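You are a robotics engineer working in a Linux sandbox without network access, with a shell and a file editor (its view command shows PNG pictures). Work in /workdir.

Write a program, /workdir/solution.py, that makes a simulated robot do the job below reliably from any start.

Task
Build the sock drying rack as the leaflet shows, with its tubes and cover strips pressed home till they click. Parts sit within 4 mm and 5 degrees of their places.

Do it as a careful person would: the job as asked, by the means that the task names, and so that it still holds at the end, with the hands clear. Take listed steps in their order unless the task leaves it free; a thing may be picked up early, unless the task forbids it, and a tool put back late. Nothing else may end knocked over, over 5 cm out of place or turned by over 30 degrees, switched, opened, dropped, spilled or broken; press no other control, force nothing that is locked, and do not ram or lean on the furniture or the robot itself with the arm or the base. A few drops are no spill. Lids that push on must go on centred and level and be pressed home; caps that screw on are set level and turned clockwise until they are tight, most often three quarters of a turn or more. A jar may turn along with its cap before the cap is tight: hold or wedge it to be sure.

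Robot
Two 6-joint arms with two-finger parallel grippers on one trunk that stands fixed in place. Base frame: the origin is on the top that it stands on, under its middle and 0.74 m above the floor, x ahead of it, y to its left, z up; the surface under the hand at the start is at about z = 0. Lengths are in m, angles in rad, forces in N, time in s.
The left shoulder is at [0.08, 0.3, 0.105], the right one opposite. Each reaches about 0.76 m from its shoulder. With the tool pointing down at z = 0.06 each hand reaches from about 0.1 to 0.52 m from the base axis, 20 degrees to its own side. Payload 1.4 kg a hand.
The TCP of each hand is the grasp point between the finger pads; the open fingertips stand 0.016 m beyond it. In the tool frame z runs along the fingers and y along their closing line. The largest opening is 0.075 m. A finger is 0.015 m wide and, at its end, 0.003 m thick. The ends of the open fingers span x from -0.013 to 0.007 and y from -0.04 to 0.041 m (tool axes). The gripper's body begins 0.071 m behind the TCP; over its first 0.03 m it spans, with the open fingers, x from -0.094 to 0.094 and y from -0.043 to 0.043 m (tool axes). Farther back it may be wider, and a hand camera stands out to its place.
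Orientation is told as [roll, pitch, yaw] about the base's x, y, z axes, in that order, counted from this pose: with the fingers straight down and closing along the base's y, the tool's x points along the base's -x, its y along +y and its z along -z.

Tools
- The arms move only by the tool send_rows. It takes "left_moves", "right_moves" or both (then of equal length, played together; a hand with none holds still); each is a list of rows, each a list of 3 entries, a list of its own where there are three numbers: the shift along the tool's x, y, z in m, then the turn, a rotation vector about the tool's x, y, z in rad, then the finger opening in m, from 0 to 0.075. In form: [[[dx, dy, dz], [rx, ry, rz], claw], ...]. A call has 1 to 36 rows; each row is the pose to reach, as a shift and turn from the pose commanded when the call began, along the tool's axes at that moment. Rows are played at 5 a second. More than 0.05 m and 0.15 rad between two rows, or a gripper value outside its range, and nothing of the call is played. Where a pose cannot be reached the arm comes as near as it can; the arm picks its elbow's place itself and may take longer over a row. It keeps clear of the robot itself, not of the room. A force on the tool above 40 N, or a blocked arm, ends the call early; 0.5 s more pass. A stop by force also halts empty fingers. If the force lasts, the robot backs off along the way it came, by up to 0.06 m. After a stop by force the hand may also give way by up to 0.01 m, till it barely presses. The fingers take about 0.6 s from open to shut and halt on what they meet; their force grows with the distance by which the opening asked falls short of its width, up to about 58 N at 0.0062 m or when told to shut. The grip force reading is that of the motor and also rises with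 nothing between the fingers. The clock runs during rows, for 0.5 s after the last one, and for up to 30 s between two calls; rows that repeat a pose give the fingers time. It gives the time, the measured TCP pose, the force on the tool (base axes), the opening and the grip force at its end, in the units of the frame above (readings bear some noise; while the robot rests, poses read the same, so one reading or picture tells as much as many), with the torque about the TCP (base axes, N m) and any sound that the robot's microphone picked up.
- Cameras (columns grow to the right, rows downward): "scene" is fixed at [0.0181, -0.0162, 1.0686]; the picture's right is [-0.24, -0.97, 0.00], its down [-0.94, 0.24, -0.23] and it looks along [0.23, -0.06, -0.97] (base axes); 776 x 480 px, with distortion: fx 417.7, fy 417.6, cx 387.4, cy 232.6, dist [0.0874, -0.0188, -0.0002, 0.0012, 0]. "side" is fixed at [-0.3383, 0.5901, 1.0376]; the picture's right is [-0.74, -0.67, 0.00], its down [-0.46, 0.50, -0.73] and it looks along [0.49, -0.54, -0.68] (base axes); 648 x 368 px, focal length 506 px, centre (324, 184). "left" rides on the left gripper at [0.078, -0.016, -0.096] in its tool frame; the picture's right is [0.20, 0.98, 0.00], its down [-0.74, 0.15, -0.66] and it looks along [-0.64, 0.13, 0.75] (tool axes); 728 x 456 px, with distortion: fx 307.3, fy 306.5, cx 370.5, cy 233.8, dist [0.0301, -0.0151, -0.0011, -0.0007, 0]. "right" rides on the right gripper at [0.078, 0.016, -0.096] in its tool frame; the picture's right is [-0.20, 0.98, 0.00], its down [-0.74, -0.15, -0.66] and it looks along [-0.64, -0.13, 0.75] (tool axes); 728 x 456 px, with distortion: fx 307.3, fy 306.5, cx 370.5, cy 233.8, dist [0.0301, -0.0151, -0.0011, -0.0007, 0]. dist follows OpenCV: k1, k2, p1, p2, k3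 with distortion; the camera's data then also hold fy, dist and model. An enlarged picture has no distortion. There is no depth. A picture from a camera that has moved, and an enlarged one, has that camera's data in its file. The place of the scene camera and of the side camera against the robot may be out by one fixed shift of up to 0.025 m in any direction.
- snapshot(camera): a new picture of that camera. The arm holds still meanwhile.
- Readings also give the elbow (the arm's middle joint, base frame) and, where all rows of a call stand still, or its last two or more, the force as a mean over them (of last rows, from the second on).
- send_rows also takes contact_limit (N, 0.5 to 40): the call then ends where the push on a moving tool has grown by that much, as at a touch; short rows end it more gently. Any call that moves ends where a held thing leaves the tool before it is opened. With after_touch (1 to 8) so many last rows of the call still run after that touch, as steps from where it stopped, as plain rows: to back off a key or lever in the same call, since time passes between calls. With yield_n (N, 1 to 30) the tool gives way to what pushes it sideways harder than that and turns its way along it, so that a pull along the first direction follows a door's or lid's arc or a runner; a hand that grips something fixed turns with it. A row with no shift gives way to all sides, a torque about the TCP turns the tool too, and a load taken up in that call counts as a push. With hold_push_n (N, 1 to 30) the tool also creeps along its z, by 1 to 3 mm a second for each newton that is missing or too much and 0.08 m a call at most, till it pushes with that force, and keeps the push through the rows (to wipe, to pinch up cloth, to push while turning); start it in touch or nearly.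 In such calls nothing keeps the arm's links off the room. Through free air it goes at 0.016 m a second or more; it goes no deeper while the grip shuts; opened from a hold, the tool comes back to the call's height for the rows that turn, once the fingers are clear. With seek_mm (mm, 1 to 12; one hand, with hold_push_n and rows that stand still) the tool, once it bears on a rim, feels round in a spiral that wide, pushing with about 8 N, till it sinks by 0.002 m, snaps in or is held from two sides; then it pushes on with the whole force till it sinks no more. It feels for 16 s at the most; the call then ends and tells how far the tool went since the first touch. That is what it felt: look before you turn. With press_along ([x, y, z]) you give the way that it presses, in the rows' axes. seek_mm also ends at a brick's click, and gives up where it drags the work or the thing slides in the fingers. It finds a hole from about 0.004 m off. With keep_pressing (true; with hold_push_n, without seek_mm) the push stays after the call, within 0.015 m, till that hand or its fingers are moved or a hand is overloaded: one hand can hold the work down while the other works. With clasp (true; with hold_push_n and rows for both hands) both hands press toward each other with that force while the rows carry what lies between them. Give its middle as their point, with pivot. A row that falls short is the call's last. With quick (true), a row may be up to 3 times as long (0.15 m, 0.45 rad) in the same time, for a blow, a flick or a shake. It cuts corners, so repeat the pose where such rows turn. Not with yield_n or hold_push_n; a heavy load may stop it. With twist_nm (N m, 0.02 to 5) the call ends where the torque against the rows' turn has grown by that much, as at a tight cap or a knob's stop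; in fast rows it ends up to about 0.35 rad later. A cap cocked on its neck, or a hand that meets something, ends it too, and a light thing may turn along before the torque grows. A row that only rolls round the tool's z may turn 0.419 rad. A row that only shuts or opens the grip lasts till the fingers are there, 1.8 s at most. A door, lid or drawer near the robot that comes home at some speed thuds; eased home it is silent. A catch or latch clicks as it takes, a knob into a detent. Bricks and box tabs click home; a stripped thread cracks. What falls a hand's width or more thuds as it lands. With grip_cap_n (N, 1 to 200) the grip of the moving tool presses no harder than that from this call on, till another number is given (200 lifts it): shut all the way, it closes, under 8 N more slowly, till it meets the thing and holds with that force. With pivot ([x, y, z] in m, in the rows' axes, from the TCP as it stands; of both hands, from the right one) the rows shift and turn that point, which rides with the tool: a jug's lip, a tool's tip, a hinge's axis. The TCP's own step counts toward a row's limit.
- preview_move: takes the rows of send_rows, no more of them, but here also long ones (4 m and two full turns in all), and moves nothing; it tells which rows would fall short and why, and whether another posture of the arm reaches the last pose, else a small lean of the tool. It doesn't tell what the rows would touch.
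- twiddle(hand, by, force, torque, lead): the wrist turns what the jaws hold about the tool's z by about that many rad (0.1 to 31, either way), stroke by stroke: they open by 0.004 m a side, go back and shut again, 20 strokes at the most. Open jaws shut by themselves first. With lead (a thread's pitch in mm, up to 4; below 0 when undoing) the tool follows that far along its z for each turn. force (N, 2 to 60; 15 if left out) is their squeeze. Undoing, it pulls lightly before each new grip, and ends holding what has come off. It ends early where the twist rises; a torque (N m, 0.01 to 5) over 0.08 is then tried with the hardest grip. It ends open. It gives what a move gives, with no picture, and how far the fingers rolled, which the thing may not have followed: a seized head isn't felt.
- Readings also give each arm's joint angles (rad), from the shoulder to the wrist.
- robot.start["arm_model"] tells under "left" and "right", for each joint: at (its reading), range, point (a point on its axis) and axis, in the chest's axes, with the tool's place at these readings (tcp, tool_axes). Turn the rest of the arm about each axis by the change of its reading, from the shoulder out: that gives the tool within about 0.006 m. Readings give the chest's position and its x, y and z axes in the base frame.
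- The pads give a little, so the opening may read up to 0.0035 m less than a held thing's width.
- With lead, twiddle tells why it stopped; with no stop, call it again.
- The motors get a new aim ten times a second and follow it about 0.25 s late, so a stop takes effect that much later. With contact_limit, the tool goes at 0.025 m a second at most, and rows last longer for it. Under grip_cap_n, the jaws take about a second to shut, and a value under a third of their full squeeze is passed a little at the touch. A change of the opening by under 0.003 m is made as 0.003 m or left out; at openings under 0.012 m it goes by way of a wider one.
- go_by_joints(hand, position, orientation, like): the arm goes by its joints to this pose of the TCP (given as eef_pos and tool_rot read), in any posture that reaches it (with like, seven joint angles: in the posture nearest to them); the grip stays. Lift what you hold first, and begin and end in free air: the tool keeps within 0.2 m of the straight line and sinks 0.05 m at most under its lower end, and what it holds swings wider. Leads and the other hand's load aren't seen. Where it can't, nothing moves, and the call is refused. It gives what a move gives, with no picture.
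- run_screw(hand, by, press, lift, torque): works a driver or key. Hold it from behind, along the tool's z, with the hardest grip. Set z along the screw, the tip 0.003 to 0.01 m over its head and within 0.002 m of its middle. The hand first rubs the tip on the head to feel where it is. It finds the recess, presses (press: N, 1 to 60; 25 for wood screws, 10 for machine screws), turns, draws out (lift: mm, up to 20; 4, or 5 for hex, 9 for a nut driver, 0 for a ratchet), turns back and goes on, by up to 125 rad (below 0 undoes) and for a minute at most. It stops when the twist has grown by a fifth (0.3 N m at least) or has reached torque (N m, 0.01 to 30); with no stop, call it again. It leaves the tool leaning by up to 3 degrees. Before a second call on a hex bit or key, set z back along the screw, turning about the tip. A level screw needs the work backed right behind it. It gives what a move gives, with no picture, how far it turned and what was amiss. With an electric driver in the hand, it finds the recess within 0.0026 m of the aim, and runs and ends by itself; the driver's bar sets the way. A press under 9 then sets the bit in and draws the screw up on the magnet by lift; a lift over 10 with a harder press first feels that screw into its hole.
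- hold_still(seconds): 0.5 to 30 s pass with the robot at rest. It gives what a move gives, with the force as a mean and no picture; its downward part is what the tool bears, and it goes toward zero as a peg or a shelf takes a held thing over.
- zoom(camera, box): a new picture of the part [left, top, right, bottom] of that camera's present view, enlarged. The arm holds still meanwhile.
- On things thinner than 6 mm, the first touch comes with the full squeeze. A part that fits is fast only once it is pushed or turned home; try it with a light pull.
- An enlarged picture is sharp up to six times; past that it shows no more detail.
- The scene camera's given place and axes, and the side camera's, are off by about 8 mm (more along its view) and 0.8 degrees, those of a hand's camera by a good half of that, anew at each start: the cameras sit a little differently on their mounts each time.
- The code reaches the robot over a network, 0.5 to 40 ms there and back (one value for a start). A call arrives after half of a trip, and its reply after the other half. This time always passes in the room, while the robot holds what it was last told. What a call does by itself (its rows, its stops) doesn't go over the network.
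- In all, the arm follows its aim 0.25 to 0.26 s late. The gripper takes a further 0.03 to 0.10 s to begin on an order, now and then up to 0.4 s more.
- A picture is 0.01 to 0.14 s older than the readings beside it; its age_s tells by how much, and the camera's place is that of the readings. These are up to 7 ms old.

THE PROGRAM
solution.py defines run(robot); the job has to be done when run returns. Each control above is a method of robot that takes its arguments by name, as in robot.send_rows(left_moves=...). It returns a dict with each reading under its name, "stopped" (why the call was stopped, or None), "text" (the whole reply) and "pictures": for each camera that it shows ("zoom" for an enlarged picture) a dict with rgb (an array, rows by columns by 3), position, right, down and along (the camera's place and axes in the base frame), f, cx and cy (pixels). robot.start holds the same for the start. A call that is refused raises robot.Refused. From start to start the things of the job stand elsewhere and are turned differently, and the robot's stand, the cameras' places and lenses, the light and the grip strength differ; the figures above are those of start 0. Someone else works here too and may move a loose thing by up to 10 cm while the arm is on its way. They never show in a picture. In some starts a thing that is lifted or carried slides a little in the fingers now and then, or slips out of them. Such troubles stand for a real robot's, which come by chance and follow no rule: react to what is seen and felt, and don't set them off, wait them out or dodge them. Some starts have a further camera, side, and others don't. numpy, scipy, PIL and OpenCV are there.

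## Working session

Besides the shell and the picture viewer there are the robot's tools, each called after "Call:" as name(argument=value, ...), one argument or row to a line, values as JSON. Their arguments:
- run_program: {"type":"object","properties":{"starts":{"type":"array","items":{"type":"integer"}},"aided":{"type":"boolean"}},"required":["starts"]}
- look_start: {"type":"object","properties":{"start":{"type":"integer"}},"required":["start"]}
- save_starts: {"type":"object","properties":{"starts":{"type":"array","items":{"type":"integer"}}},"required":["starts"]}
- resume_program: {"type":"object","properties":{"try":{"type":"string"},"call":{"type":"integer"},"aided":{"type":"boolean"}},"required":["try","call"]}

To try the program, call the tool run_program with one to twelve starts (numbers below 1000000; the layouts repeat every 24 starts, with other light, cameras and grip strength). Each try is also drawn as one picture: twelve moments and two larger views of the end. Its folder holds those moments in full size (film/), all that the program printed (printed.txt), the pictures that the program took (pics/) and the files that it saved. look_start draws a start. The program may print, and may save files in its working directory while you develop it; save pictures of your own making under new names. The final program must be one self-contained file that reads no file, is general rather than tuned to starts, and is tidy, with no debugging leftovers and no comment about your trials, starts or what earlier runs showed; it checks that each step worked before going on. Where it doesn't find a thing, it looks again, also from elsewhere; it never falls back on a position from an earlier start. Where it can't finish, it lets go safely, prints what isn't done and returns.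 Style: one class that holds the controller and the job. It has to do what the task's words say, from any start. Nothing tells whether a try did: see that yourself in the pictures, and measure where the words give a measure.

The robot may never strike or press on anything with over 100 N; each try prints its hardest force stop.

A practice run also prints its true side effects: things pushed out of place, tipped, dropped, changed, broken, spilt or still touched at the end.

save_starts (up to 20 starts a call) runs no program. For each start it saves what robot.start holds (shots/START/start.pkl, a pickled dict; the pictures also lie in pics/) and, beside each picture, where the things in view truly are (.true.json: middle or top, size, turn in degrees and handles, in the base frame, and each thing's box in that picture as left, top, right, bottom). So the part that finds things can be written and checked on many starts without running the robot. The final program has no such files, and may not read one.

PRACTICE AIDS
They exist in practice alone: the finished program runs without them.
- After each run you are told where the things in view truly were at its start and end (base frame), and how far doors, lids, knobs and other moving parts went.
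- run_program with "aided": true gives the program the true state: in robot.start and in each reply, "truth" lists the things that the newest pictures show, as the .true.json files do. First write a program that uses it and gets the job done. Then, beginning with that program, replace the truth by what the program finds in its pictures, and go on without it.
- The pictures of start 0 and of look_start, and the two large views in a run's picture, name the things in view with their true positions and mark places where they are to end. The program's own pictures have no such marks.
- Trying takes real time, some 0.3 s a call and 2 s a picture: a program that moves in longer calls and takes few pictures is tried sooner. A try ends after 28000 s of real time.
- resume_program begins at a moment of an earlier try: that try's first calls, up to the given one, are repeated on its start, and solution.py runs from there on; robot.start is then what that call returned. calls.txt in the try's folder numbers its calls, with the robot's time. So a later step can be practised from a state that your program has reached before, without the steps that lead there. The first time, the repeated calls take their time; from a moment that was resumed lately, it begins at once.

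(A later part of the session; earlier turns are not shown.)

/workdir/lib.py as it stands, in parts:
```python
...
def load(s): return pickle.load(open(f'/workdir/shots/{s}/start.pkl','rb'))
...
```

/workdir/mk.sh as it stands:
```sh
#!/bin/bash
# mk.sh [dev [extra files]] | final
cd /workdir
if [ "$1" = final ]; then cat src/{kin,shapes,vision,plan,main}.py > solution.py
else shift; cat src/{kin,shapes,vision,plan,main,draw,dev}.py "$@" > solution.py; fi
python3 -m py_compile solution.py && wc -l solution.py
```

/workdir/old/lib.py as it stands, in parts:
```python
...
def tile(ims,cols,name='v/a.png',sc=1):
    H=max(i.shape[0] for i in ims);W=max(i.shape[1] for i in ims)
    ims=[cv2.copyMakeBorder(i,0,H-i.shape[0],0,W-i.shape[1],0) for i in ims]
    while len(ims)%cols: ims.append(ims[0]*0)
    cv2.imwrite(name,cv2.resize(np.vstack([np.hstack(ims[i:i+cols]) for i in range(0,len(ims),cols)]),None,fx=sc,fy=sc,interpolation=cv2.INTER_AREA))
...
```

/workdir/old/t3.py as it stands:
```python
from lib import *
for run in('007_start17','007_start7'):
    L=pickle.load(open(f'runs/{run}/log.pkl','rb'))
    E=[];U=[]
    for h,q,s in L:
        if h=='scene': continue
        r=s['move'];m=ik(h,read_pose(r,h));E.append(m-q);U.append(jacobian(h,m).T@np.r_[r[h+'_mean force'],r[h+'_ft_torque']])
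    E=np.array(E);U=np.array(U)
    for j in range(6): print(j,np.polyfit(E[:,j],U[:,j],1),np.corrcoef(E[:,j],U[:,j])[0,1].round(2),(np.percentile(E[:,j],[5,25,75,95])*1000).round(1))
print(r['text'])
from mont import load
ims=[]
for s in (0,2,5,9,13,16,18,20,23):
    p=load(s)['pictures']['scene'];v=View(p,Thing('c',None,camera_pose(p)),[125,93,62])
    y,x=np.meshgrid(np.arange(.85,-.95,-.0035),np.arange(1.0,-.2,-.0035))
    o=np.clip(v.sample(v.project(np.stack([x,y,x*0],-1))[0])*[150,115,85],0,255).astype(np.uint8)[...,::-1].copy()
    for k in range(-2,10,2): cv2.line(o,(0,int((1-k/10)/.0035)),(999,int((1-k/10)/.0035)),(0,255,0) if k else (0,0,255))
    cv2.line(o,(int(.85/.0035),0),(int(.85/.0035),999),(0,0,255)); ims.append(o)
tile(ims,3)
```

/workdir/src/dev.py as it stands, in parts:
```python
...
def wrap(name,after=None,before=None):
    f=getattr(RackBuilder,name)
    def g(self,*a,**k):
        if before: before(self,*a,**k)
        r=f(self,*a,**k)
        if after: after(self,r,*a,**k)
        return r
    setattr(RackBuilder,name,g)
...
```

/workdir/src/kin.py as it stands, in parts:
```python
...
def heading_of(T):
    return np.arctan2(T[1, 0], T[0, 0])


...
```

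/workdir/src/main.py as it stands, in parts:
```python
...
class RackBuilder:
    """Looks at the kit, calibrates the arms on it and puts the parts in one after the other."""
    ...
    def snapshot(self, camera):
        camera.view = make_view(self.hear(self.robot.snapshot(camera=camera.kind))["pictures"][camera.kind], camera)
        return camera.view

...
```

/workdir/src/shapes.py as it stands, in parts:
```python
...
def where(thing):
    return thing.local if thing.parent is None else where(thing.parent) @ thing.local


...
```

Call:
resume_program(
  try="041_start2060",
  call=172,
  aided=true,
)

```text
start 2060: the program ran to its end; ended at 332 s after 2 calls; force stops 0; side effects: socks tube3 is still touched; picture: runs/043_start2060/film.png
truly, at the start (base frame, m): rack base middle [0.202, 0.007, 0.017], turned 98.0 degrees; notched rail middle [0.323, -0.392, 0.024], turned -176.0 degrees; notched rail middle [0.399, -0.282, 0.024], turned -1.0 degrees; drying rod middle [0.279, 0.324, 0.023], turned -63.0 degrees; drying rod middle [0.309, 0.34, 0.023], turned -63.0 degrees; drying rod middle [0.339, 0.355, 0.023], turned -63.0 degrees; drying rod middle [0.37, 0.371, 0.023], turned -63.0 degrees; drying rod middle [0.4, 0.386, 0.023], turned -63.0 degrees; drying rod middle [0.43, 0.401, 0.023], turned -63.0 degrees; upright tube middle [0.475, -0.223, 0.085], turned -88.0 degrees; upright tube middle [0.477, -0.283, 0.085], turned -88.0 degrees; upright tube middle [0.479, -0.343, 0.085], turned -85.0 degrees; upright tube middle [0.482, -0.402, 0.085], turned -88.0 degrees; cover strip middle [0.154, -0.315, 0.005], turned 173.0 degrees; cover strip middle [0.258, -0.283, 0.005], turned -7.0 degrees; tube holder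 middle [0.479, -0.312, 0.016], turned -88.0 degrees
truly, at the end (base frame, m): rack base middle [0.202, 0.007, 0.017], turned 98.0 degrees; notched rail middle [0.323, -0.392, 0.024], turned -176.0 degrees; notched rail middle [0.399, -0.282, 0.024], turned -1.0 degrees; drying rod middle [0.279, 0.324, 0.023], turned -63.0 degrees; drying rod middle [0.309, 0.34, 0.023], turned -63.0 degrees; drying rod middle [0.339, 0.355, 0.023], turned -63.0 degrees; drying rod middle [0.37, 0.371, 0.023], turned -63.0 degrees; drying rod middle [0.4, 0.386, 0.023], turned -63.0 degrees; drying rod middle [0.43, 0.401, 0.023], turned -63.0 degrees; upright tube middle [0.292, -0.094, 0.086], turned 60.0 degrees; upright tube middle [0.462, -0.282, 0.085], turned -82.0 degrees; upright tube middle [0.263, 0.128, 0.086], turned 40.0 degrees; upright tube middle [0.479, -0.405, 0.085], turned -89.0 degrees; cover strip middle [0.154, -0.315, 0.005], turned 173.0 degrees; cover strip middle [0.258, -0.283, 0.005], turned -7.0 degrees; tube holder middle [0.466, -0.312, 0.016], turned -82.0 degrees
pos [ 0.489 -0.411  0.097] up in tool [-0.415  0.088 -0.906] q [-0.236  0.436  1.417  0.902  0.21   0.682] gap 0.0135 F [-3.6, 1.3, -1.0] [-0.1, -0.03, 0.01]
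upright tube [0.292, -0.094, 0.086] 0 {'yaw': 60.0, 'foot_top_z': [0.006, 0.166]}
upright tube [0.462, -0.282, 0.085] 0 {'yaw': -82.0, 'foot_top_z': [0.005, 0.165]}
upright tube [0.263, 0.128, 0.086] 0 {'yaw': 40.0, 'foot_top_z': [0.006, 0.166]}
upright tube [0.479, -0.405, 0.085] 4 {'yaw': -89.0, 'foot_top_z': [0.005, 0.166]}
tube holder [0.466, -0.312, 0.016] 0 {'yaw': -82.0, 'foot_top_z': [0.0, 0.032]}
```

```bash
cd /workdir && cp old/final_041.py solution.py; ls runs | tail -3
```

```text
041_start476
042_start2060
043_start2060
```

```bash
cd /workdir && sed -n 360,383p solution.py; sed -n 906,1000p solution.py; cat t24.py; cat t3.py | head -20; python3 -c "
from lib import *
ims=[]
for r in(43,42):
    p=pickle.load(open(f'runs/0{r}_start2060/probe.pkl','rb'))
    ims+=[p[1]['pictures']['right']['rgb'][...,::-1].copy(),cv2.resize(p[2]['pictures']['scene']['rgb'][130:370,330:718,::-1],None,fx=2,fy=2,interpolation=cv2.INTER_CUBIC)]
tile([np.uint8(np.clip(i*1.5,0,255)) for i in ims],2,'v/a.png',1)"
```

```text
def finger_shape(side):
    """A finger, in the tool's frame when the hand is shut."""
    outline = np.array([(-43.3, 0.9, -31.7), (-15.5, -0.9, -0.9), (-3.4, -0.9, 12.7), (6.5, -0.8, 13),
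                        (7.5, 1.6, 12.9), (7.7, 6.3, -14.1), (8, 20.9, -50)])
    waist = [(8, 0.3, -14), (-27.3, -0.1, -14), (-26, 5, -14), outline[5]]
    root = [(9, 3, -60), (8, 21, -60), (-66, 2.5, -57), (-66, 20, -57), outline[0], outline[6]]
    heel = [(x, y, z) for y in (4, 22) for x, z in ((-48, -36), (-96, -52), (-96, -60), (-48, -60))]
    scale = np.array([1, side, 1]) * 1e-3
    pieces = sum((hull(np.array(part) * scale, DARK) for part in ([*outline[1:5], *waist], waist + root, heel)), [])
    return make_shape(sum((line(a * scale, b * scale, DARK, 0.0025) for a, b in zip(outline, outline[1:])), pieces))


def link_shapes(eye):
    """What hides the view on each link of an arm, and on its tool with the camera at `eye`."""
    extents = {0: [((-0.04, -0.04, -0.105), (0.05, 0.04, 0.04))],
               1: [((-0.035, -0.04, 0), (0.035, 0.04, 0.3))],
               2: [((-0.095, -0.05, -0.04), (0.035, 0.05, 0.08)), ((-0.09, -0.036, 0.08), (-0.03, 0.036, 0.28))],
               3: [((-0.08, -0.036, -0.03), (0.035, 0.036, 0.11))],
               6: [((-0.096, -0.048, -0.088), (0.008, 0.048, -0.06)), ((-0.092, -0.032, -0.2), (-0.012, 0.032, -0.088)),
                   ((-0.02, eye[1] - 0.008, -0.125), (0.07, eye[1] + 0.008, -0.108)),
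                   (eye + (-0.01, -0.016, -0.03), eye + (0.028, 0.016, 0.008))]}
    return {link: make_shape(sum((hull(corners_of(*ends)) for ends in boxes), [])) for link, boxes in extents.items()}

                     (-0.003, 0, 0.013, 0.002), 4, (-0.025, 0, -0.016, 0.003), 3, (-0.045, 0, -0.043, 0.008), 3,
                     (-0.088, 0, -0.059, 0.009))


def arm_beads(arm, q, gap, load=None):
    """Centres and radii of spheres that fill an arm in the postures q; `load` holds more, in the tool's frame."""
    fingers = [FINGER_BEADS + np.outer(gap / 2 + FINGER_BEADS[:, 3], (0, side, 0, 0)) for side in (-1, 1)]
    eye = arm.camera.local[:3, 3]
    camera = chain((0, eye[1], -0.116, 0.013), 2, (0.05, eye[1], -0.116, 0.013), 1, (*(eye + (0.009, 0, -0.011)), 0.03))
    sets = [*LINK_BEADS.items(), (6, np.vstack([PALM_BEADS, camera, *fingers]))] + ([] if load is None else [(6, load)])
    frames = true_frames(arm.hand, arm.errors, q)
    centres = [beads[..., :3] @ frames[:, link, :3, :3].transpose(0, 2, 1) + frames[:, link, None, :3, 3]
               for link, beads in sets]
    radii = [beads.reshape(-1, *beads.shape[-2:])[0, :, 3] for _, beads in sets]
    return np.float32(np.concatenate(centres, 1)), np.float32(np.concatenate(radii))


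def load_beads(kind, grasps):
    """The spheres of a held part in the tool's frame."""
    beads = HANDLING[kind].beads
    placed = np.c_[beads[:, :3], np.ones(len(beads))] @ np.swapaxes(inv(grasps), -1, -2)
    placed[..., 3] = beads[:, 3]
    return placed


def obstacles_of(things, other_arm=None):
    """The rounded boxes that an arm has to keep clear of."""
    boxes = [(where(thing) @ shifted(row[:3]), row[3:]) for thing in things for row in thing.shape.bulk]
    if other_arm:
        centres, radii = arm_beads(other_arm, other_arm.q[None], 0)
        boxes += [(shifted(centre), (0, 0, 0, r + 0.035)) for centre, r in zip(centres[0], radii) if r > 0.02]
        boxes += [(where(other_arm.tool) @ shifted((-0.04, 0, -0.04)), (0.05, 0.05, 0.05, 0.02))]
    frames, sizes = np.float32(inv([T for T, _ in boxes])), np.float32([size for _, size in boxes])
    return SimpleNamespace(turns=frames[:, :3, :3].transpose(1, 2, 0).copy(), shifts=frames[:, :3, 3].T,
                           halves=sizes[:, :3].T, radii=sizes[:, 3])


def distance_to(obstacles, centres, radii):
    """The least distance from each row of spheres to the obstacles."""
    nearest = []
    for points in np.array_split(centres.reshape(-1, 3), 1 + centres.size // 6000):
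        squares = sum(np.maximum(np.abs(points @ turn + shift) - half, 0) ** 2
                      for turn, shift, half in zip(obstacles.turns, obstacles.shifts, obstacles.halves))
        nearest.append((np.sqrt(squares) - obstacles.radii).min(1))
    return (np.concatenate(nearest).reshape(centres.shape[:2]) - radii).min(1)


def rest_on(part, bearers, eye):
    """Raises and tilts a fallen part along the line of sight, just enough for it to lie on what is under it."""
    beads = load_beads(part.kind, inv(where(part)))
    close = np.linalg.norm(np.diff(beads, axis=0), axis=1) < 0.02
    beads = np.vstack([beads, *np.linspace(beads[:-1][close], beads[1:][close], 4)])
    middle = beads[:, :3].mean(0)
    sight = unit(eye - middle)
    lift, tilt = (grid.ravel() for grid in np.meshgrid(np.arange(0, 0.06, 0.002), np.arange(-14, 15) * 0.025))
    moves = np.c_[np.outer(lift, sight), np.outer(tilt, unit(np.cross(sight, beads[1, :3] - beads[0, :3])))]
    moves = shifted(middle) @ untwist(moves) @ shifted(-middle)
    centres = np.array([apply(move, beads[:, :3]) for move in moves])
    sunk = distance_to(obstacles_of(bearers), centres, beads[:, 3]) < -0.004
    best = np.argmin(sunk + lift + 0.05 * np.abs(tilt))
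    part.local = shifted(0.003 * UP * bool(lift[best] or tilt[best])) @ moves[best] @ part.local


def surroundings(things, other_arm):
    """The obstacles for an arm, and those of them that are no part of the robot."""
    obstacles = obstacles_of(things, other_arm)
    obstacles.outer = obstacles_of([thing for thing in things if thing.kind != "body"])
    return obstacles


def clearance(arm, q, gap, load, obstacles):
    """The least distance, in each posture, to the obstacles and from the hand to the upper arm.
    Near the shoulder the arm strays little, so a distance there counts threefold."""
    shoulder = true_frames(arm.hand, arm.errors, q)[:, None, 1, :3]
    root = shoulder[..., 3] + np.linspace(0.05, 0.17, 6)[:, None] * shoulder[..., 2]
    centres, radii = arm_beads(arm, q, gap, load)
    upper, hand = slice(len(LINK_BEADS[1])), slice(sum(map(len, LINK_BEADS.values())), None)
    own = np.linalg.norm(centres[:, hand, None] - centres[:, None, upper], axis=3) - radii[hand, None] - radii[upper]
    return np.min([distance_to(obstacles, centres, radii), own.min((1, 2)),
                   3 * distance_to(obstacles.outer, root, 0.035)], 0)


GUARDED = obstacles_of([make_thing("guard", np.eye(4))])


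def guard_clearance(arm, q):
    """How far postures are from those that the robot refuses as too near to its own body."""
    beads = np.array([(-0.037, 0, -0.075, 0.08), (0.085, arm.camera.local[1, 3], -0.111, 0.03),
                      (-0.002, -0.039, -0.008, 0.032), (-0.002, 0.039, -0.008, 0.032)])
    frames = shifted(ARM_FOOT[arm.hand]) @ link_frames(q)
    centres = beads[:, :3] @ frames[:, 6, :3, :3].transpose(0, 2, 1) + frames[:, 6, None, :3, 3]
    upper_arm = np.linspace(frames[:, 1, :3, 3], frames[:, 2, :3, 3], 9, axis=1)
    own = np.linalg.norm(centres[:, None] - upper_arm[:, :, None], axis=3) - beads[:, 3] - 0.03
    return np.minimum(distance_to(GUARDED, centres, beads[:, 3]), own.min((1, 2)))

# offline dry run of the planning with true places: t24.py S...
from lib import *
from t3 import world
def builder(s):
    W,base=world(s);b=RackBuilder(SimpleNamespace(start=load(s),Refused=KeyError))
    for k in {t.kind for t in b.kit}:
        for t,w in zip([t for t in b.kit if t.kind==k],[w for w in W if w.kind==k]): t.parent=None;t.local=w.local
    b.things=b.kit+[W[-1]]
    def play(arm,ps,opening=None):
        arm.watching=False;arm.opening=arm.opening if opening is None else opening
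        arm.q=arm.command=np.array(ps[-1]);arm.gap=HANDLING[arm.load.kind].width if arm.load else arm.opening;F=true_frames(arm.hand,arm.errors,arm.q)
        for i,l in arm.links.items(): l.local=F[i]
        for side,f in zip((-1,1),arm.fingers): f.local=shifted(side*arm.gap/2*EY)
    b.play=play
    for a in b.arms: b.rise(a,.3)
    b.park_both();return b
if __name__=='__main__':
  for s in map(int,sys.argv[1:]):
    b=builder(s);t0=time.time();print(s,end=' ')
    for kind in b.seats:
        print('|',end=' ')
        for _ in range(10):
            if not b.free_seats(kind): break
            arm,part,grasp,seat=b.choose(kind);note='';c=np.inf
            try:
                c=b.visits(arm,part,part,grasp[None])[0][0]+b.visits(arm,part,seat,grasp[None])[0][0]
                T=where(part)@b.best_turn(arm,part,part,grasp)@grasp;arm.opening=HANDLING[kind].opening
                b.travel(arm,easy_posture(arm,stations(kind,T)[0]));b.play(arm,[easy_posture(arm,stations(kind,T)[3])]);b.take_hold(arm,part,grasp)
                T=where(seat)@b.best_turn(arm,part,seat,grasp)@grasp
                b.travel(arm,easy_posture(arm,stations(kind,T)[3]));b.post_watcher(arm,seat);note='' if b.other(arm).watching else 'n'
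                b.play(arm,[easy_posture(arm,stations(kind,T)[0])])
            except RuntimeError as e: note='<'+str(e)[4:16]+'>'
            arm.load=None;put(part,where(seat),None,None);part.seat=seat if seat.parent else None
            try: b.park_both()
            except RuntimeError:
                note+='<park>'
                for a in b.arms: b.play(a,[[2.3*np.sign(ARM_FOOT[a.hand][1]),.15,.95,1.4,0,0]])
            print(f"{arm.hand[0].upper()}{c:.0f}{'' if seat.parent else '~'}{note}",end=' ',flush=True)
    print('t',round(time.time()-t0))
from lib import *
from lay import things
def world(s):
    T=things(s);W=[make_thing(k,np.eye(4)) for k in("body","room")]
    of=lambda n:[t for t in T if t['name']==n]
    P=lambda t,z,a=0:shifted([*t['centre'][:2],z])@turned(2,np.radians(t['yaw']+a))
    base=make_thing('base',P(of('rack base')[0],0));W.append(base)
    for n,k,z,a in(('upright tube','tube',.005,0),('notched rail','rail',0,90),('drying rod','rod',.023,0),('cover strip','strip',0,90)):
        W+=[make_thing(k,P(t,z,a)) for t in of(n)]
    for n,k in(('upright tube','holder'),('drying rod','rest')):
        W.append(make_thing(k,P(dict(centre=np.mean([t['centre'] for t in of(n)],0),yaw=of(n)[0]['yaw']),0)))
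    p=load(s)['pictures']['scene'];cam=make_thing('scene',camera_pose(p));cam.table=table_colour(p)
    W.append(make_thing('leaflet',leaflet_pose(make_view(p,cam),base.local[:3,3])))
    return W,base
if __name__=='__main__':
  for s in map(int,sys.argv[1:]):
    W,base=world(s);d=load(s);arms=[make_arm(h,d) for h in('left','right')];seats=make_seats(base);t0=time.time()
    for a,k in zip(arms,(1,-1)):
        a.q=np.array([k*2.2,-.3,1.2,1.3,0,0]);a.tool.local=true_frames(a.hand,a.errors,a.q)[6]
    print(s,end='')
```

View /workdir/v/a.png

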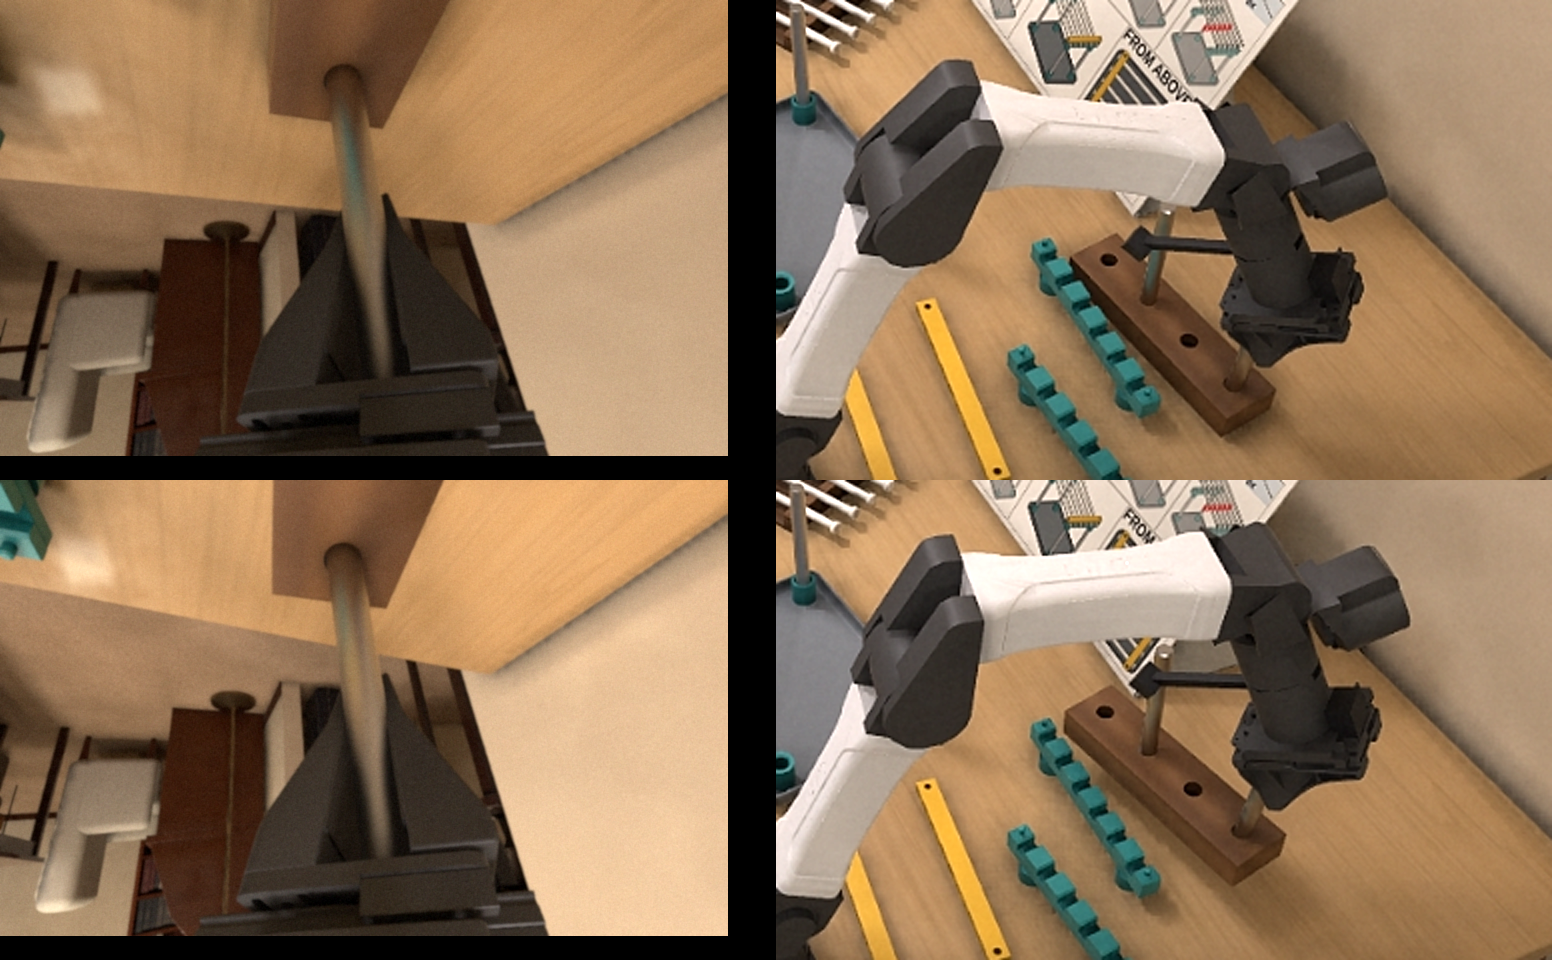

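```bash
cd /workdir && sed -i 's/W=\[make_thing(k,np.eye(4)) for k in("body","room")\]/W=[make_thing("body",np.eye(4),shape=body_shape(1)),make_thing("room",np.eye(4))]/' t3.py && cat > exp/tubes.py <<'E'

# tubes only, with the true tilt logged after the grip and after the lift
_unf=RackBuilder.unfinished
RackBuilder.unfinished=lambda s:[p for p in _unf(s) if p.kind=='tube']
def truly(s,tag,part):
    tr=s.robot.r.snapshot(camera='scene').get('truth',[]);h=s.kit[6];H=[x for x in tr if x['name']=='tube holder']
    c=[x for x in tr if x['name']=='upright tube'];x=min(c,key=lambda x:np.linalg.norm(x['centre']-mid(part))) if c else None
    say('TRULY',tag,'tube',x and (x['tilt'],np.array(x['centre'])*1000),'est lean',np.degrees(where(part)[:2,2]),'holder',H and (np.array(H[0]['centre'])*1000,H[0]['yaw'],H[0]['tilt']),'est',mid(h)*1000,round(np.degrees(heading_of(h.local)),1))
wrap('take_hold',before=lambda s,a,p,g:truly(s,'gripped',p))
wrap('pick',lambda s,r,a,p,g:truly(s,'lifted',p),lambda s,a,p,g:truly(s,'before',p))
E
./mk.sh dev exp/tubes.py; cat seg.sh
```

```text
2096 solution.py
#!/bin/bash
# seg.sh RUN START FROM TO : compact log between two calls
python3 - "$@" <<'P'
import sys,re,numpy as np
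r,s,a,b=map(int,sys.argv[1:5]);full=len(sys.argv)>5;base=np.zeros(3)
for l in open(f'/workdir/runs/{r:03d}_start{s}/log.txt'):
    m=re.match(r'\[(\d+) \d+s\] +(.*)',l)
    if not m: continue
    n,t=int(m[1]),m[2];e=re.search(r'est-true \[(.*)\]',t)
    if e and t.startswith('base'): base=np.array(e[1].split(),float);continue
    if not a<=n<=b: continue
    if e: t=t[:e.start()]+'err '+str((np.array(e[1].split(),float)-base).round(1))
    if not full:
        if t.startswith(('fit','settle','misplaced height')): continue
        if t.startswith('link'):
            if 'grip' not in t: continue
            t=t[t.index('grip'):]
    print(n,re.sub(r' +',' ',t).replace('[ ','[').replace('misplaced ','')[:200],end='\n' if full or not t.startswith('grip') else ' | ')
P
```

Call:
run_program(
  starts=[2060,1028,2612],
  aided=true,
)

```text
start 2060: the program ran to its end; ended at 471 s after 293 calls; force stops 0; side effects: socks holder tipped; picture: runs/044_start2060/film.png
truly, at the start (base frame, m): rack base middle [0.202, 0.007, 0.017], turned 98.0 degrees; notched rail middle [0.323, -0.392, 0.024], turned -176.0 degrees; notched rail middle [0.399, -0.282, 0.024], turned -1.0 degrees; drying rod middle [0.279, 0.324, 0.023], turned -63.0 degrees; drying rod middle [0.309, 0.34, 0.023], turned -63.0 degrees; drying rod middle [0.339, 0.355, 0.023], turned -63.0 degrees; drying rod middle [0.37, 0.371, 0.023], turned -63.0 degrees; drying rod middle [0.4, 0.386, 0.023], turned -63.0 degrees; drying rod middle [0.43, 0.401, 0.023], turned -63.0 degrees; upright tube middle [0.475, -0.223, 0.085], turned -88.0 degrees; upright tube middle [0.477, -0.283, 0.085], turned -88.0 degrees; upright tube middle [0.479, -0.343, 0.085], turned -85.0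 degrees; upright tube middle [0.482, -0.402, 0.085], turned -88.0 degrees; cover strip middle [0.154, -0.315, 0.005], turned 173.0 degrees; cover strip middle [0.258, -0.283, 0.005], turned -7.0 degrees; tube holder middle [0.479, -0.312, 0.016], turned -88.0 degrees
truly, at the end (base frame, m): rack base middle [0.193, 0.016, 0.017], turned 97.0 degrees; notched rail middle [0.323, -0.392, 0.024], turned -176.0 degrees; notched rail middle [0.393, -0.293, 0.024], turned 2.0 degrees; drying rod middle [0.279, 0.324, 0.023], turned -63.0 degrees; drying rod middle [0.309, 0.34, 0.023], turned -63.0 degrees; drying rod middle [0.339, 0.355, 0.023], turned -63.0 degrees; drying rod middle [0.37, 0.371, 0.023], turned -63.0 degrees; drying rod middle [0.4, 0.386, 0.023], turned -63.0 degrees; drying rod middle [0.43, 0.401, 0.023], turned -63.0 degrees; upright tube middle [0.282, -0.086, 0.086], turned 59.0 degrees; upright tube middle [0.477, -0.045, 0.037], turned -64.0 degrees; upright tube middle [0.254, 0.137, 0.086], turned 40.0 degrees; upright tube middle [0.131, -0.104, 0.086], turned 94.0 degrees; cover strip middle [0.154, -0.315, 0.005], turned 173.0 degrees; cover strip middle [0.258, -0.283, 0.005], turned -7.0 degrees
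the tube or its seat is not where it should be
the place is out of reach
the place is out of reach
the place is out of reach
the place is out of reach
the place is out of reach
the place is out of reach
the place is out of reach
the place is out of reach
Not done: tube
real 632 cpu 51 {'send_rows': (125, 444), 'snapshotscene': (16, 12), 'zoomscene': (83, 71), 'snapshotleft': (8, 8), 'snapshotright': (26, 19), 'zoomleft': (15, 8), 'hold_still': (1, 2), 'go_by_joints': (2, 2)}

start 1028: the program ran to its end; ended at 479 s after 255 calls; force stops 0; side effects: none; picture: runs/044_start1028/film.png
truly, at the start (base frame, m): rack base middle [0.202, 0.007, 0.017], turned 98.0 degrees; notched rail middle [0.323, -0.392, 0.024], turned -176.0 degrees; notched rail middle [0.399, -0.282, 0.024], turned -1.0 degrees; drying rod middle [0.279, 0.324, 0.023], turned -63.0 degrees; drying rod middle [0.309, 0.34, 0.023], turned -63.0 degrees; drying rod middle [0.339, 0.355, 0.023], turned -63.0 degrees; drying rod middle [0.37, 0.371, 0.023], turned -63.0 degrees; drying rod middle [0.4, 0.386, 0.023], turned -63.0 degrees; drying rod middle [0.43, 0.401, 0.023], turned -63.0 degrees; upright tube middle [0.475, -0.223, 0.085], turned -88.0 degrees; upright tube middle [0.477, -0.283, 0.085], turned -88.0 degrees; upright tube middle [0.479, -0.343, 0.085], turned -85.0 degrees; upright tube middle [0.482, -0.402, 0.085], turned -88.0 degrees; cover strip middle [0.154, -0.315, 0.005], turned 173.0 degrees; cover strip middle [0.258, -0.283, 0.005], turned -7.0 degrees; tube holder middle [0.479, -0.312, 0.016], turned -88.0 degrees
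truly, at the end (base frame, m): rack base middle [0.202, 0.007, 0.017], turned 98.0 degrees; notched rail middle [0.323, -0.392, 0.024], turned -176.0 degrees; notched rail middle [0.399, -0.282, 0.024], turned -1.0 degrees; drying rod middle [0.279, 0.324, 0.023], turned -63.0 degrees; drying rod middle [0.309, 0.34, 0.023], turned -63.0 degrees; drying rod middle [0.339, 0.355, 0.023], turned -63.0 degrees; drying rod middle [0.37, 0.371, 0.023], turned -63.0 degrees; drying rod middle [0.4, 0.386, 0.023], turned -63.0 degrees; drying rod middle [0.43, 0.401, 0.023], turned -63.0 degrees; upright tube middle [0.262, 0.128, 0.086], turned 38.0 degrees; upright tube middle [0.112, 0.108, 0.086], turned 116.0 degrees; upright tube middle [0.141, -0.114, 0.086], turned -96.0 degrees; upright tube middle [0.292, -0.094, 0.086], turned -3.0 degrees; cover strip middle [0.154, -0.315, 0.005], turned 173.0 degrees; cover strip middle [0.258, -0.283, 0.005], turned -7.0 degrees
real 553 cpu 38 {'send_rows': (140, 432), 'snapshotscene': (8, 6), 'zoomscene': (43, 32), 'snapshotleft': (8, 8), 'snapshotright': (28, 20), 'zoomleft': (16, 9)}

start 2612: the program ran to its end; ended at 493 s after 260 calls; force stops 0; side effects: none; picture: runs/044_start2612/film.png
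truly, at the start (base frame, m): rack base middle [0.202, 0.007, 0.017], turned 98.0 degrees; notched rail middle [0.323, -0.392, 0.024], turned -176.0 degrees; notched rail middle [0.399, -0.282, 0.024], turned -1.0 degrees; drying rod middle [0.279, 0.324, 0.023], turned -63.0 degrees; drying rod middle [0.309, 0.34, 0.023], turned -63.0 degrees; drying rod middle [0.339, 0.355, 0.023], turned -63.0 degrees; drying rod middle [0.37, 0.371, 0.023], turned -63.0 degrees; drying rod middle [0.4, 0.386, 0.023], turned -63.0 degrees; drying rod middle [0.43, 0.401, 0.023], turned -63.0 degrees; upright tube middle [0.475, -0.223, 0.085], turned -88.0 degrees; upright tube middle [0.477, -0.283, 0.085], turned -88.0 degrees; upright tube middle [0.479, -0.343, 0.085], turned -85.0 degrees; upright tube middle [0.482, -0.402, 0.085], turned -88.0 degrees; cover strip middle [0.154, -0.315, 0.005], turned 173.0 degrees; cover strip middle [0.258, -0.283, 0.005], turned -7.0 degrees; tube holder middle [0.479, -0.312, 0.016], turned -88.0 degrees
truly, at the end (base frame, m): rack base middle [0.201, 0.006, 0.017], turned 98.0 degrees; notched rail middle [0.323, -0.392, 0.024], turned -176.0 degrees; notched rail middle [0.399, -0.282, 0.024], turned -1.0 degrees; drying rod middle [0.279, 0.324, 0.023], turned -63.0 degrees; drying rod middle [0.309, 0.34, 0.023], turned -63.0 degrees; drying rod middle [0.339, 0.355, 0.023], turned -63.0 degrees; drying rod middle [0.37, 0.371, 0.023], turned -63.0 degrees; drying rod middle [0.4, 0.386, 0.023], turned -63.0 degrees; drying rod middle [0.43, 0.401, 0.023], turned -63.0 degrees; upright tube middle [0.142, -0.115, 0.086], turned -61.0 degrees; upright tube middle [0.111, 0.107, 0.086], turned 130.0 degrees; upright tube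 middle [0.261, 0.128, 0.086], turned 30.0 degrees; upright tube middle [0.292, -0.094, 0.086], turned 0.0 degrees; cover strip middle [0.154, -0.315, 0.005], turned 173.0 degrees; cover strip middle [0.258, -0.283, 0.005], turned -7.0 degrees
real 598 cpu 35 {'send_rows': (147, 476), 'snapshotscene': (7, 5), 'zoomscene': (42, 34), 'snapshotleft': (8, 7), 'snapshotright': (28, 20), 'zoomleft': (16, 10)}
```

```bash
cd /workdir && cp old/final_041.py solution.py; for s in 2060 1028 2612; do echo "== $s"; grep -E "TRULY|PICK|!!" runs/044_start$s/log.txt | sed 's/array//g' | cut -c1-190 | head -20; done
```

```text
== 2060
[66 130s] TRULY before tube (0, ([ 475., -223.,   85.])) est lean [0.2 0.3] holder [] est [ 485.6 -291.    16. ] -87.5
[66 130s] ==== PICK right tube [ 482.1 -200.8   85. ] grasp [ 0.  0. 85.] 33.0
[76 151s] TRULY gripped tube (1, ([ 476., -223.,   85.])) est lean [0.1 0.1] holder (([ 479., -312.,   16.]), -88.0, 0) est [ 485.6 -291.    16. ] -87.5
[77 153s] TRULY lifted tube (0, ([ 475., -223.,  151.])) est lean [-1.  -0.4] holder (([ 479., -312.,   16.]), -88.0, 0) est [ 485.6 -291.    16. ] -87.5
[111 221s] TRULY before tube (0, ([ 479., -343.,   85.])) est lean [-3.1 -3. ] holder [] est [ 485.6 -291.    16. ] -87.5
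[111 221s] ==== PICK right tube [ 482.5 -325.1   84.6] grasp [ 0.  0. 85.] 33.0
[121 240s] TRULY gripped tube (3, ([ 479., -347.,   85.])) est lean [-3.5 -3.4] holder (([ 479., -314.,   16.]), -88.0, 0) est [ 485.6 -291.    16. ] -87.5
[122 242s] TRULY lifted tube (4, ([ 479., -348.,  143.])) est lean [-2.8 -3.6] holder (([ 468., -313.,   16.]), -84.0, 0) est [ 485.6 -291.    16. ] -87.5
[162 314s] TRULY before tube (0, ([ 478., -402.,   85.])) est lean [-3.1 -2.7] holder [] est [ 485.6 -291.    16. ] -87.5
[162 314s] ==== PICK right tube [ 485.2 -384.8   84.6] grasp [ 0.  0. 85.] 24.0
[172 334s] TRULY gripped tube (4, ([ 479., -407.,   85.])) est lean [-2.7 -2.1] holder (([ 469., -313.,   16.]), -84.0, 0) est [ 485.6 -291.    16. ] -87.5
[173 336s] TRULY lifted tube (4, ([ 474., -408.,  141.])) est lean [-2.3 -2.4] holder (([ 456., -315.,   71.]), -80.0, 1) est [ 485.6 -291.    16. ] -87.5
[180 356s] !! TROUBLE RuntimeError: the tube or its seat is not where it should be IN ['assemble', 'advance', 'place', 'line_up', 'look_at_work']
[189 380s] !! LOSE base [212.   29.1  17. ]
[189 380s] !! LOSE holder [ 485.6 -291.    16. ]
[241 463s] !! LOSE rail [ 402.  -260.3   23.5]
[262 463s] TRULY before tube (0, ([254., 137.,  86.])) est lean [-2.9 -2.7] holder [] est [ 318.9 1029.6   16. ] -89.8
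[262 463s] ==== PICK left tube [ 314.9 1055.6   84.7] grasp [ 0.  0. 85.] 15.0
[262 463s] !! TROUBLE RuntimeError: the place is out of reach IN ['assemble', 'advance', 'pick', 'best_turn']
[264 463s] TRULY before tube (0, ([254., 137.,  86.])) est lean [-2.9 -2.7] holder [] est [ 318.9 1029.6   16. ] -89.8
== 1028
[69 132s] TRULY before tube (0, ([ 482., -402.,   85.])) est lean [-3.5 -1. ] holder [] est [ 495. -315.   16.] -88.0
[69 132s] ==== PICK right tube [ 493.2 -406.2   84.7] grasp [ 0.  0. 85.] 33.0
[79 152s] TRULY gripped tube (2, ([ 484., -404.,   85.])) est lean [-0.9 -0.1] holder (([ 479., -312.,   16.]), -88.0, 0) est [ 495. -315.   16.] -88.0
[80 154s] TRULY lifted tube (2, ([ 485., -404.,  145.])) est lean [-0.7 -0. ] holder (([ 479., -312.,   16.]), -88.0, 0) est [ 495. -315.   16.] -88.0
[112 216s] TRULY before tube (0, ([ 475., -223.,   85.])) est lean [-0.1  0.1] holder [] est [ 495. -315.   16.] -88.0
[112 216s] ==== PICK right tube [ 491.7 -224.7   85. ] grasp [ 0.  0. 85.] 33.0
[122 236s] TRULY gripped tube (2, ([ 477., -221.,   85.])) est lean [0.  0.1] holder (([ 479., -312.,   16.]), -88.0, 0) est [ 495. -315.   16.] -88.0
[123 238s] TRULY lifted tube (2, ([ 477., -221.,  142.])) est lean [ 0.8 -0.1] holder (([ 479., -312.,   16.]), -88.0, 0) est [ 495. -315.   16.] -88.0
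[155 299s] TRULY before tube (0, ([ 479., -343.,   85.])) est lean [-3.4 -1.1] holder [] est [ 495. -315.   16.] -88.0
[155 299s] ==== PICK right tube [ 491.2 -346.5   84.7] grasp [ 0.  0. 85.] 24.0
[165 319s] TRULY gripped tube (4, ([ 484., -340.,   85.])) est lean [-0.6 -0.1] holder (([ 479., -313.,   16.]), -88.0, 0) est [ 495. -315.   16.] -88.0
[166 322s] TRULY lifted tube (3, ([ 483., -340.,  150.])) est lean [-1.  -0.5] holder (([ 479., -313.,   16.]), -88.0, 0) est [ 495. -315.   16.] -88.0
[198 386s] TRULY before tube (0, ([ 477., -283.,   85.])) est lean [-0.   0.1] holder [] est [ 495. -315.   16.] -88.0
[198 386s] ==== PICK right tube [ 494.  -284.8   85. ] grasp [ 0.  0. 85.] 33.0
[208 406s] TRULY gripped tube (1, ([ 479., -283.,   85.])) est lean [-0.1  0.1] holder (([ 479., -313.,   16.]), -88.0, 0) est [ 495. -315.   16.] -88.0
[209 408s] TRULY lifted tube (1, ([ 478., -283.,  151.])) est lean [-1.1 -0.1] holder (([ 479., -313.,   16.]), -88.0, 0) est [ 495. -315.   16.] -88.0
== 2612
[66 134s] TRULY before tube (0, ([ 482., -402.,   85.])) est lean [-3.3 -2.4] holder [] est [ 494.  -296.7   16. ] -87.9
[66 134s] ==== PICK right tube [ 492.6 -390.    84.6] grasp [ 0.  0. 85.] 33.0
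[76 154s] TRULY gripped tube (1, ([ 483., -404.,   85.])) est lean [-0.9 -0.6] holder (([ 479., -312.,   16.]), -88.0, 0) est [ 494.  -296.7   16. ] -87.9
[77 156s] TRULY lifted tube (1, ([ 483., -404.,  145.])) est lean [-0.5 -0.5] holder (([ 479., -312.,   16.]), -88.0, 0) est [ 494.  -296.7   16. ] -87.9
[111 222s] TRULY before tube (0, ([ 479., -343.,   85.])) est lean [-3.1 -2.4] holder [] est [ 494.  -296.7   16. ] -87.9
[111 222s] ==== PICK right tube [ 490.7 -330.    84.6] grasp [ 0.  0. 85.] 33.0
[121 240s] TRULY gripped tube (0, ([ 479., -343.,   85.])) est lean [-1.3 -0.9] holder (([ 479., -312.,   16.]), -88.0, 0) est [ 494.  -296.7   16. ] -87.9
[122 242s] TRULY lifted tube (1, ([ 479., -343.,  141.])) est lean [-0.4 -0.9] holder (([ 479., -312.,   16.]), -88.0, 0) est [ 494.  -296.7   16. ] -87.9
[159 311s] TRULY before tube (0, ([ 475., -223.,   85.])) est lean [-0.6 -0.4] holder [] est [ 494.  -296.7   16. ] -87.9
[159 311s] ==== PICK right tube [ 490.  -207.4   84.9] grasp [ 0.  0. 85.] 24.0
[169 332s] TRULY gripped tube (2, ([ 477., -223.,   85.])) est lean [-0.1  0.1] holder (([ 479., -312.,   16.]), -88.0, 0) est [ 494.  -296.7   16. ] -87.9
[170 334s] TRULY lifted tube (2, ([ 476., -224.,  151.])) est lean [-0.9 -0.4] holder (([ 479., -312.,   16.]), -88.0, 0) est [ 494.  -296.7   16. ] -87.9
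[200 395s] TRULY before tube (0, ([ 478., -282.,   85.])) est lean [-3.1 -2.6] holder [] est [ 494.  -296.7   16. ] -87.9
[200 395s] ==== PICK right tube [ 488.7 -270.5   84.6] grasp [ 0.  0. 85.] 33.0
[210 415s] TRULY gripped tube (3, ([ 476., -285.,   85.])) est lean [-2.7 -2.4] holder (([ 479., -312.,   16.]), -88.0, 0) est [ 494.  -296.7   16. ] -87.9
[211 417s] TRULY lifted tube (3, ([ 476., -285.,  151.])) est lean [-3.9 -2.4] holder (([ 479., -312.,   16.]), -88.0, 0) est [ 494.  -296.7   16. ] -87.9
```

```bash
cd /workdir; ls; wc -l src/* solution.py; cat mk.sh; cat sub.py
```

```text
__pycache__
brief.sh
e1.py
e31.txt
e32.txt
ends.py
exp
fin.py
lay.py
lib.py
mk.sh
mk2.sh
mock.py
mont.py
old
pics
probe464.png
reach.py
resume.sh
runs
seg.sh
shots
show.py
solution.py
src
start0
sub.py
t1.py
t10.py
t11.py
t12.py
t13.py
t2.py
t20.py
t21.py
t22.py
t23.py
t24.py
t25.py
t26.py
t27.py
t28.py
t29.py
t3.py
t30.py
t31.py
t32.py
t33.py
t34.py
t35.py
t36.py
t37.py
t38.py
t39.py
t4.py
t40.pkl
t40.py
t40v.py
t41.py
t42.py
t43.py
t44.py
t45.py
t46.py
t47.py
t48.py
t49.py
t5.py
t50.py
t51.py
t52.py
t53.py
t54.py
t55.py
t6.py
t7.py
t8.py
t9.py
tile.py
v
   103 src/dev.py
    16 src/draw.py
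   181 src/kin.py
   821 src/main.py
   330 src/plan.py
   287 src/shapes.py
   348 src/vision.py
  1967 solution.py
  4053 total
#!/bin/bash
# mk.sh [dev [extra files]] | final
cd /workdir
if [ "$1" = final ]; then cat src/{kin,shapes,vision,plan,main}.py > solution.py
else shift; cat src/{kin,shapes,vision,plan,main,draw,dev}.py "$@" > solution.py; fi
python3 -m py_compile solution.py && wc -l solution.py
def sub(f,*pairs):
    p=f'/workdir/src/{f}.py';s=open(p).read()
    for a,b in zip(pairs[::2],pairs[1::2]):
        assert s.count(a)==1,(s.count(a),a)
        s=s.replace(a,b)
    open(p,'w').write(s)
```

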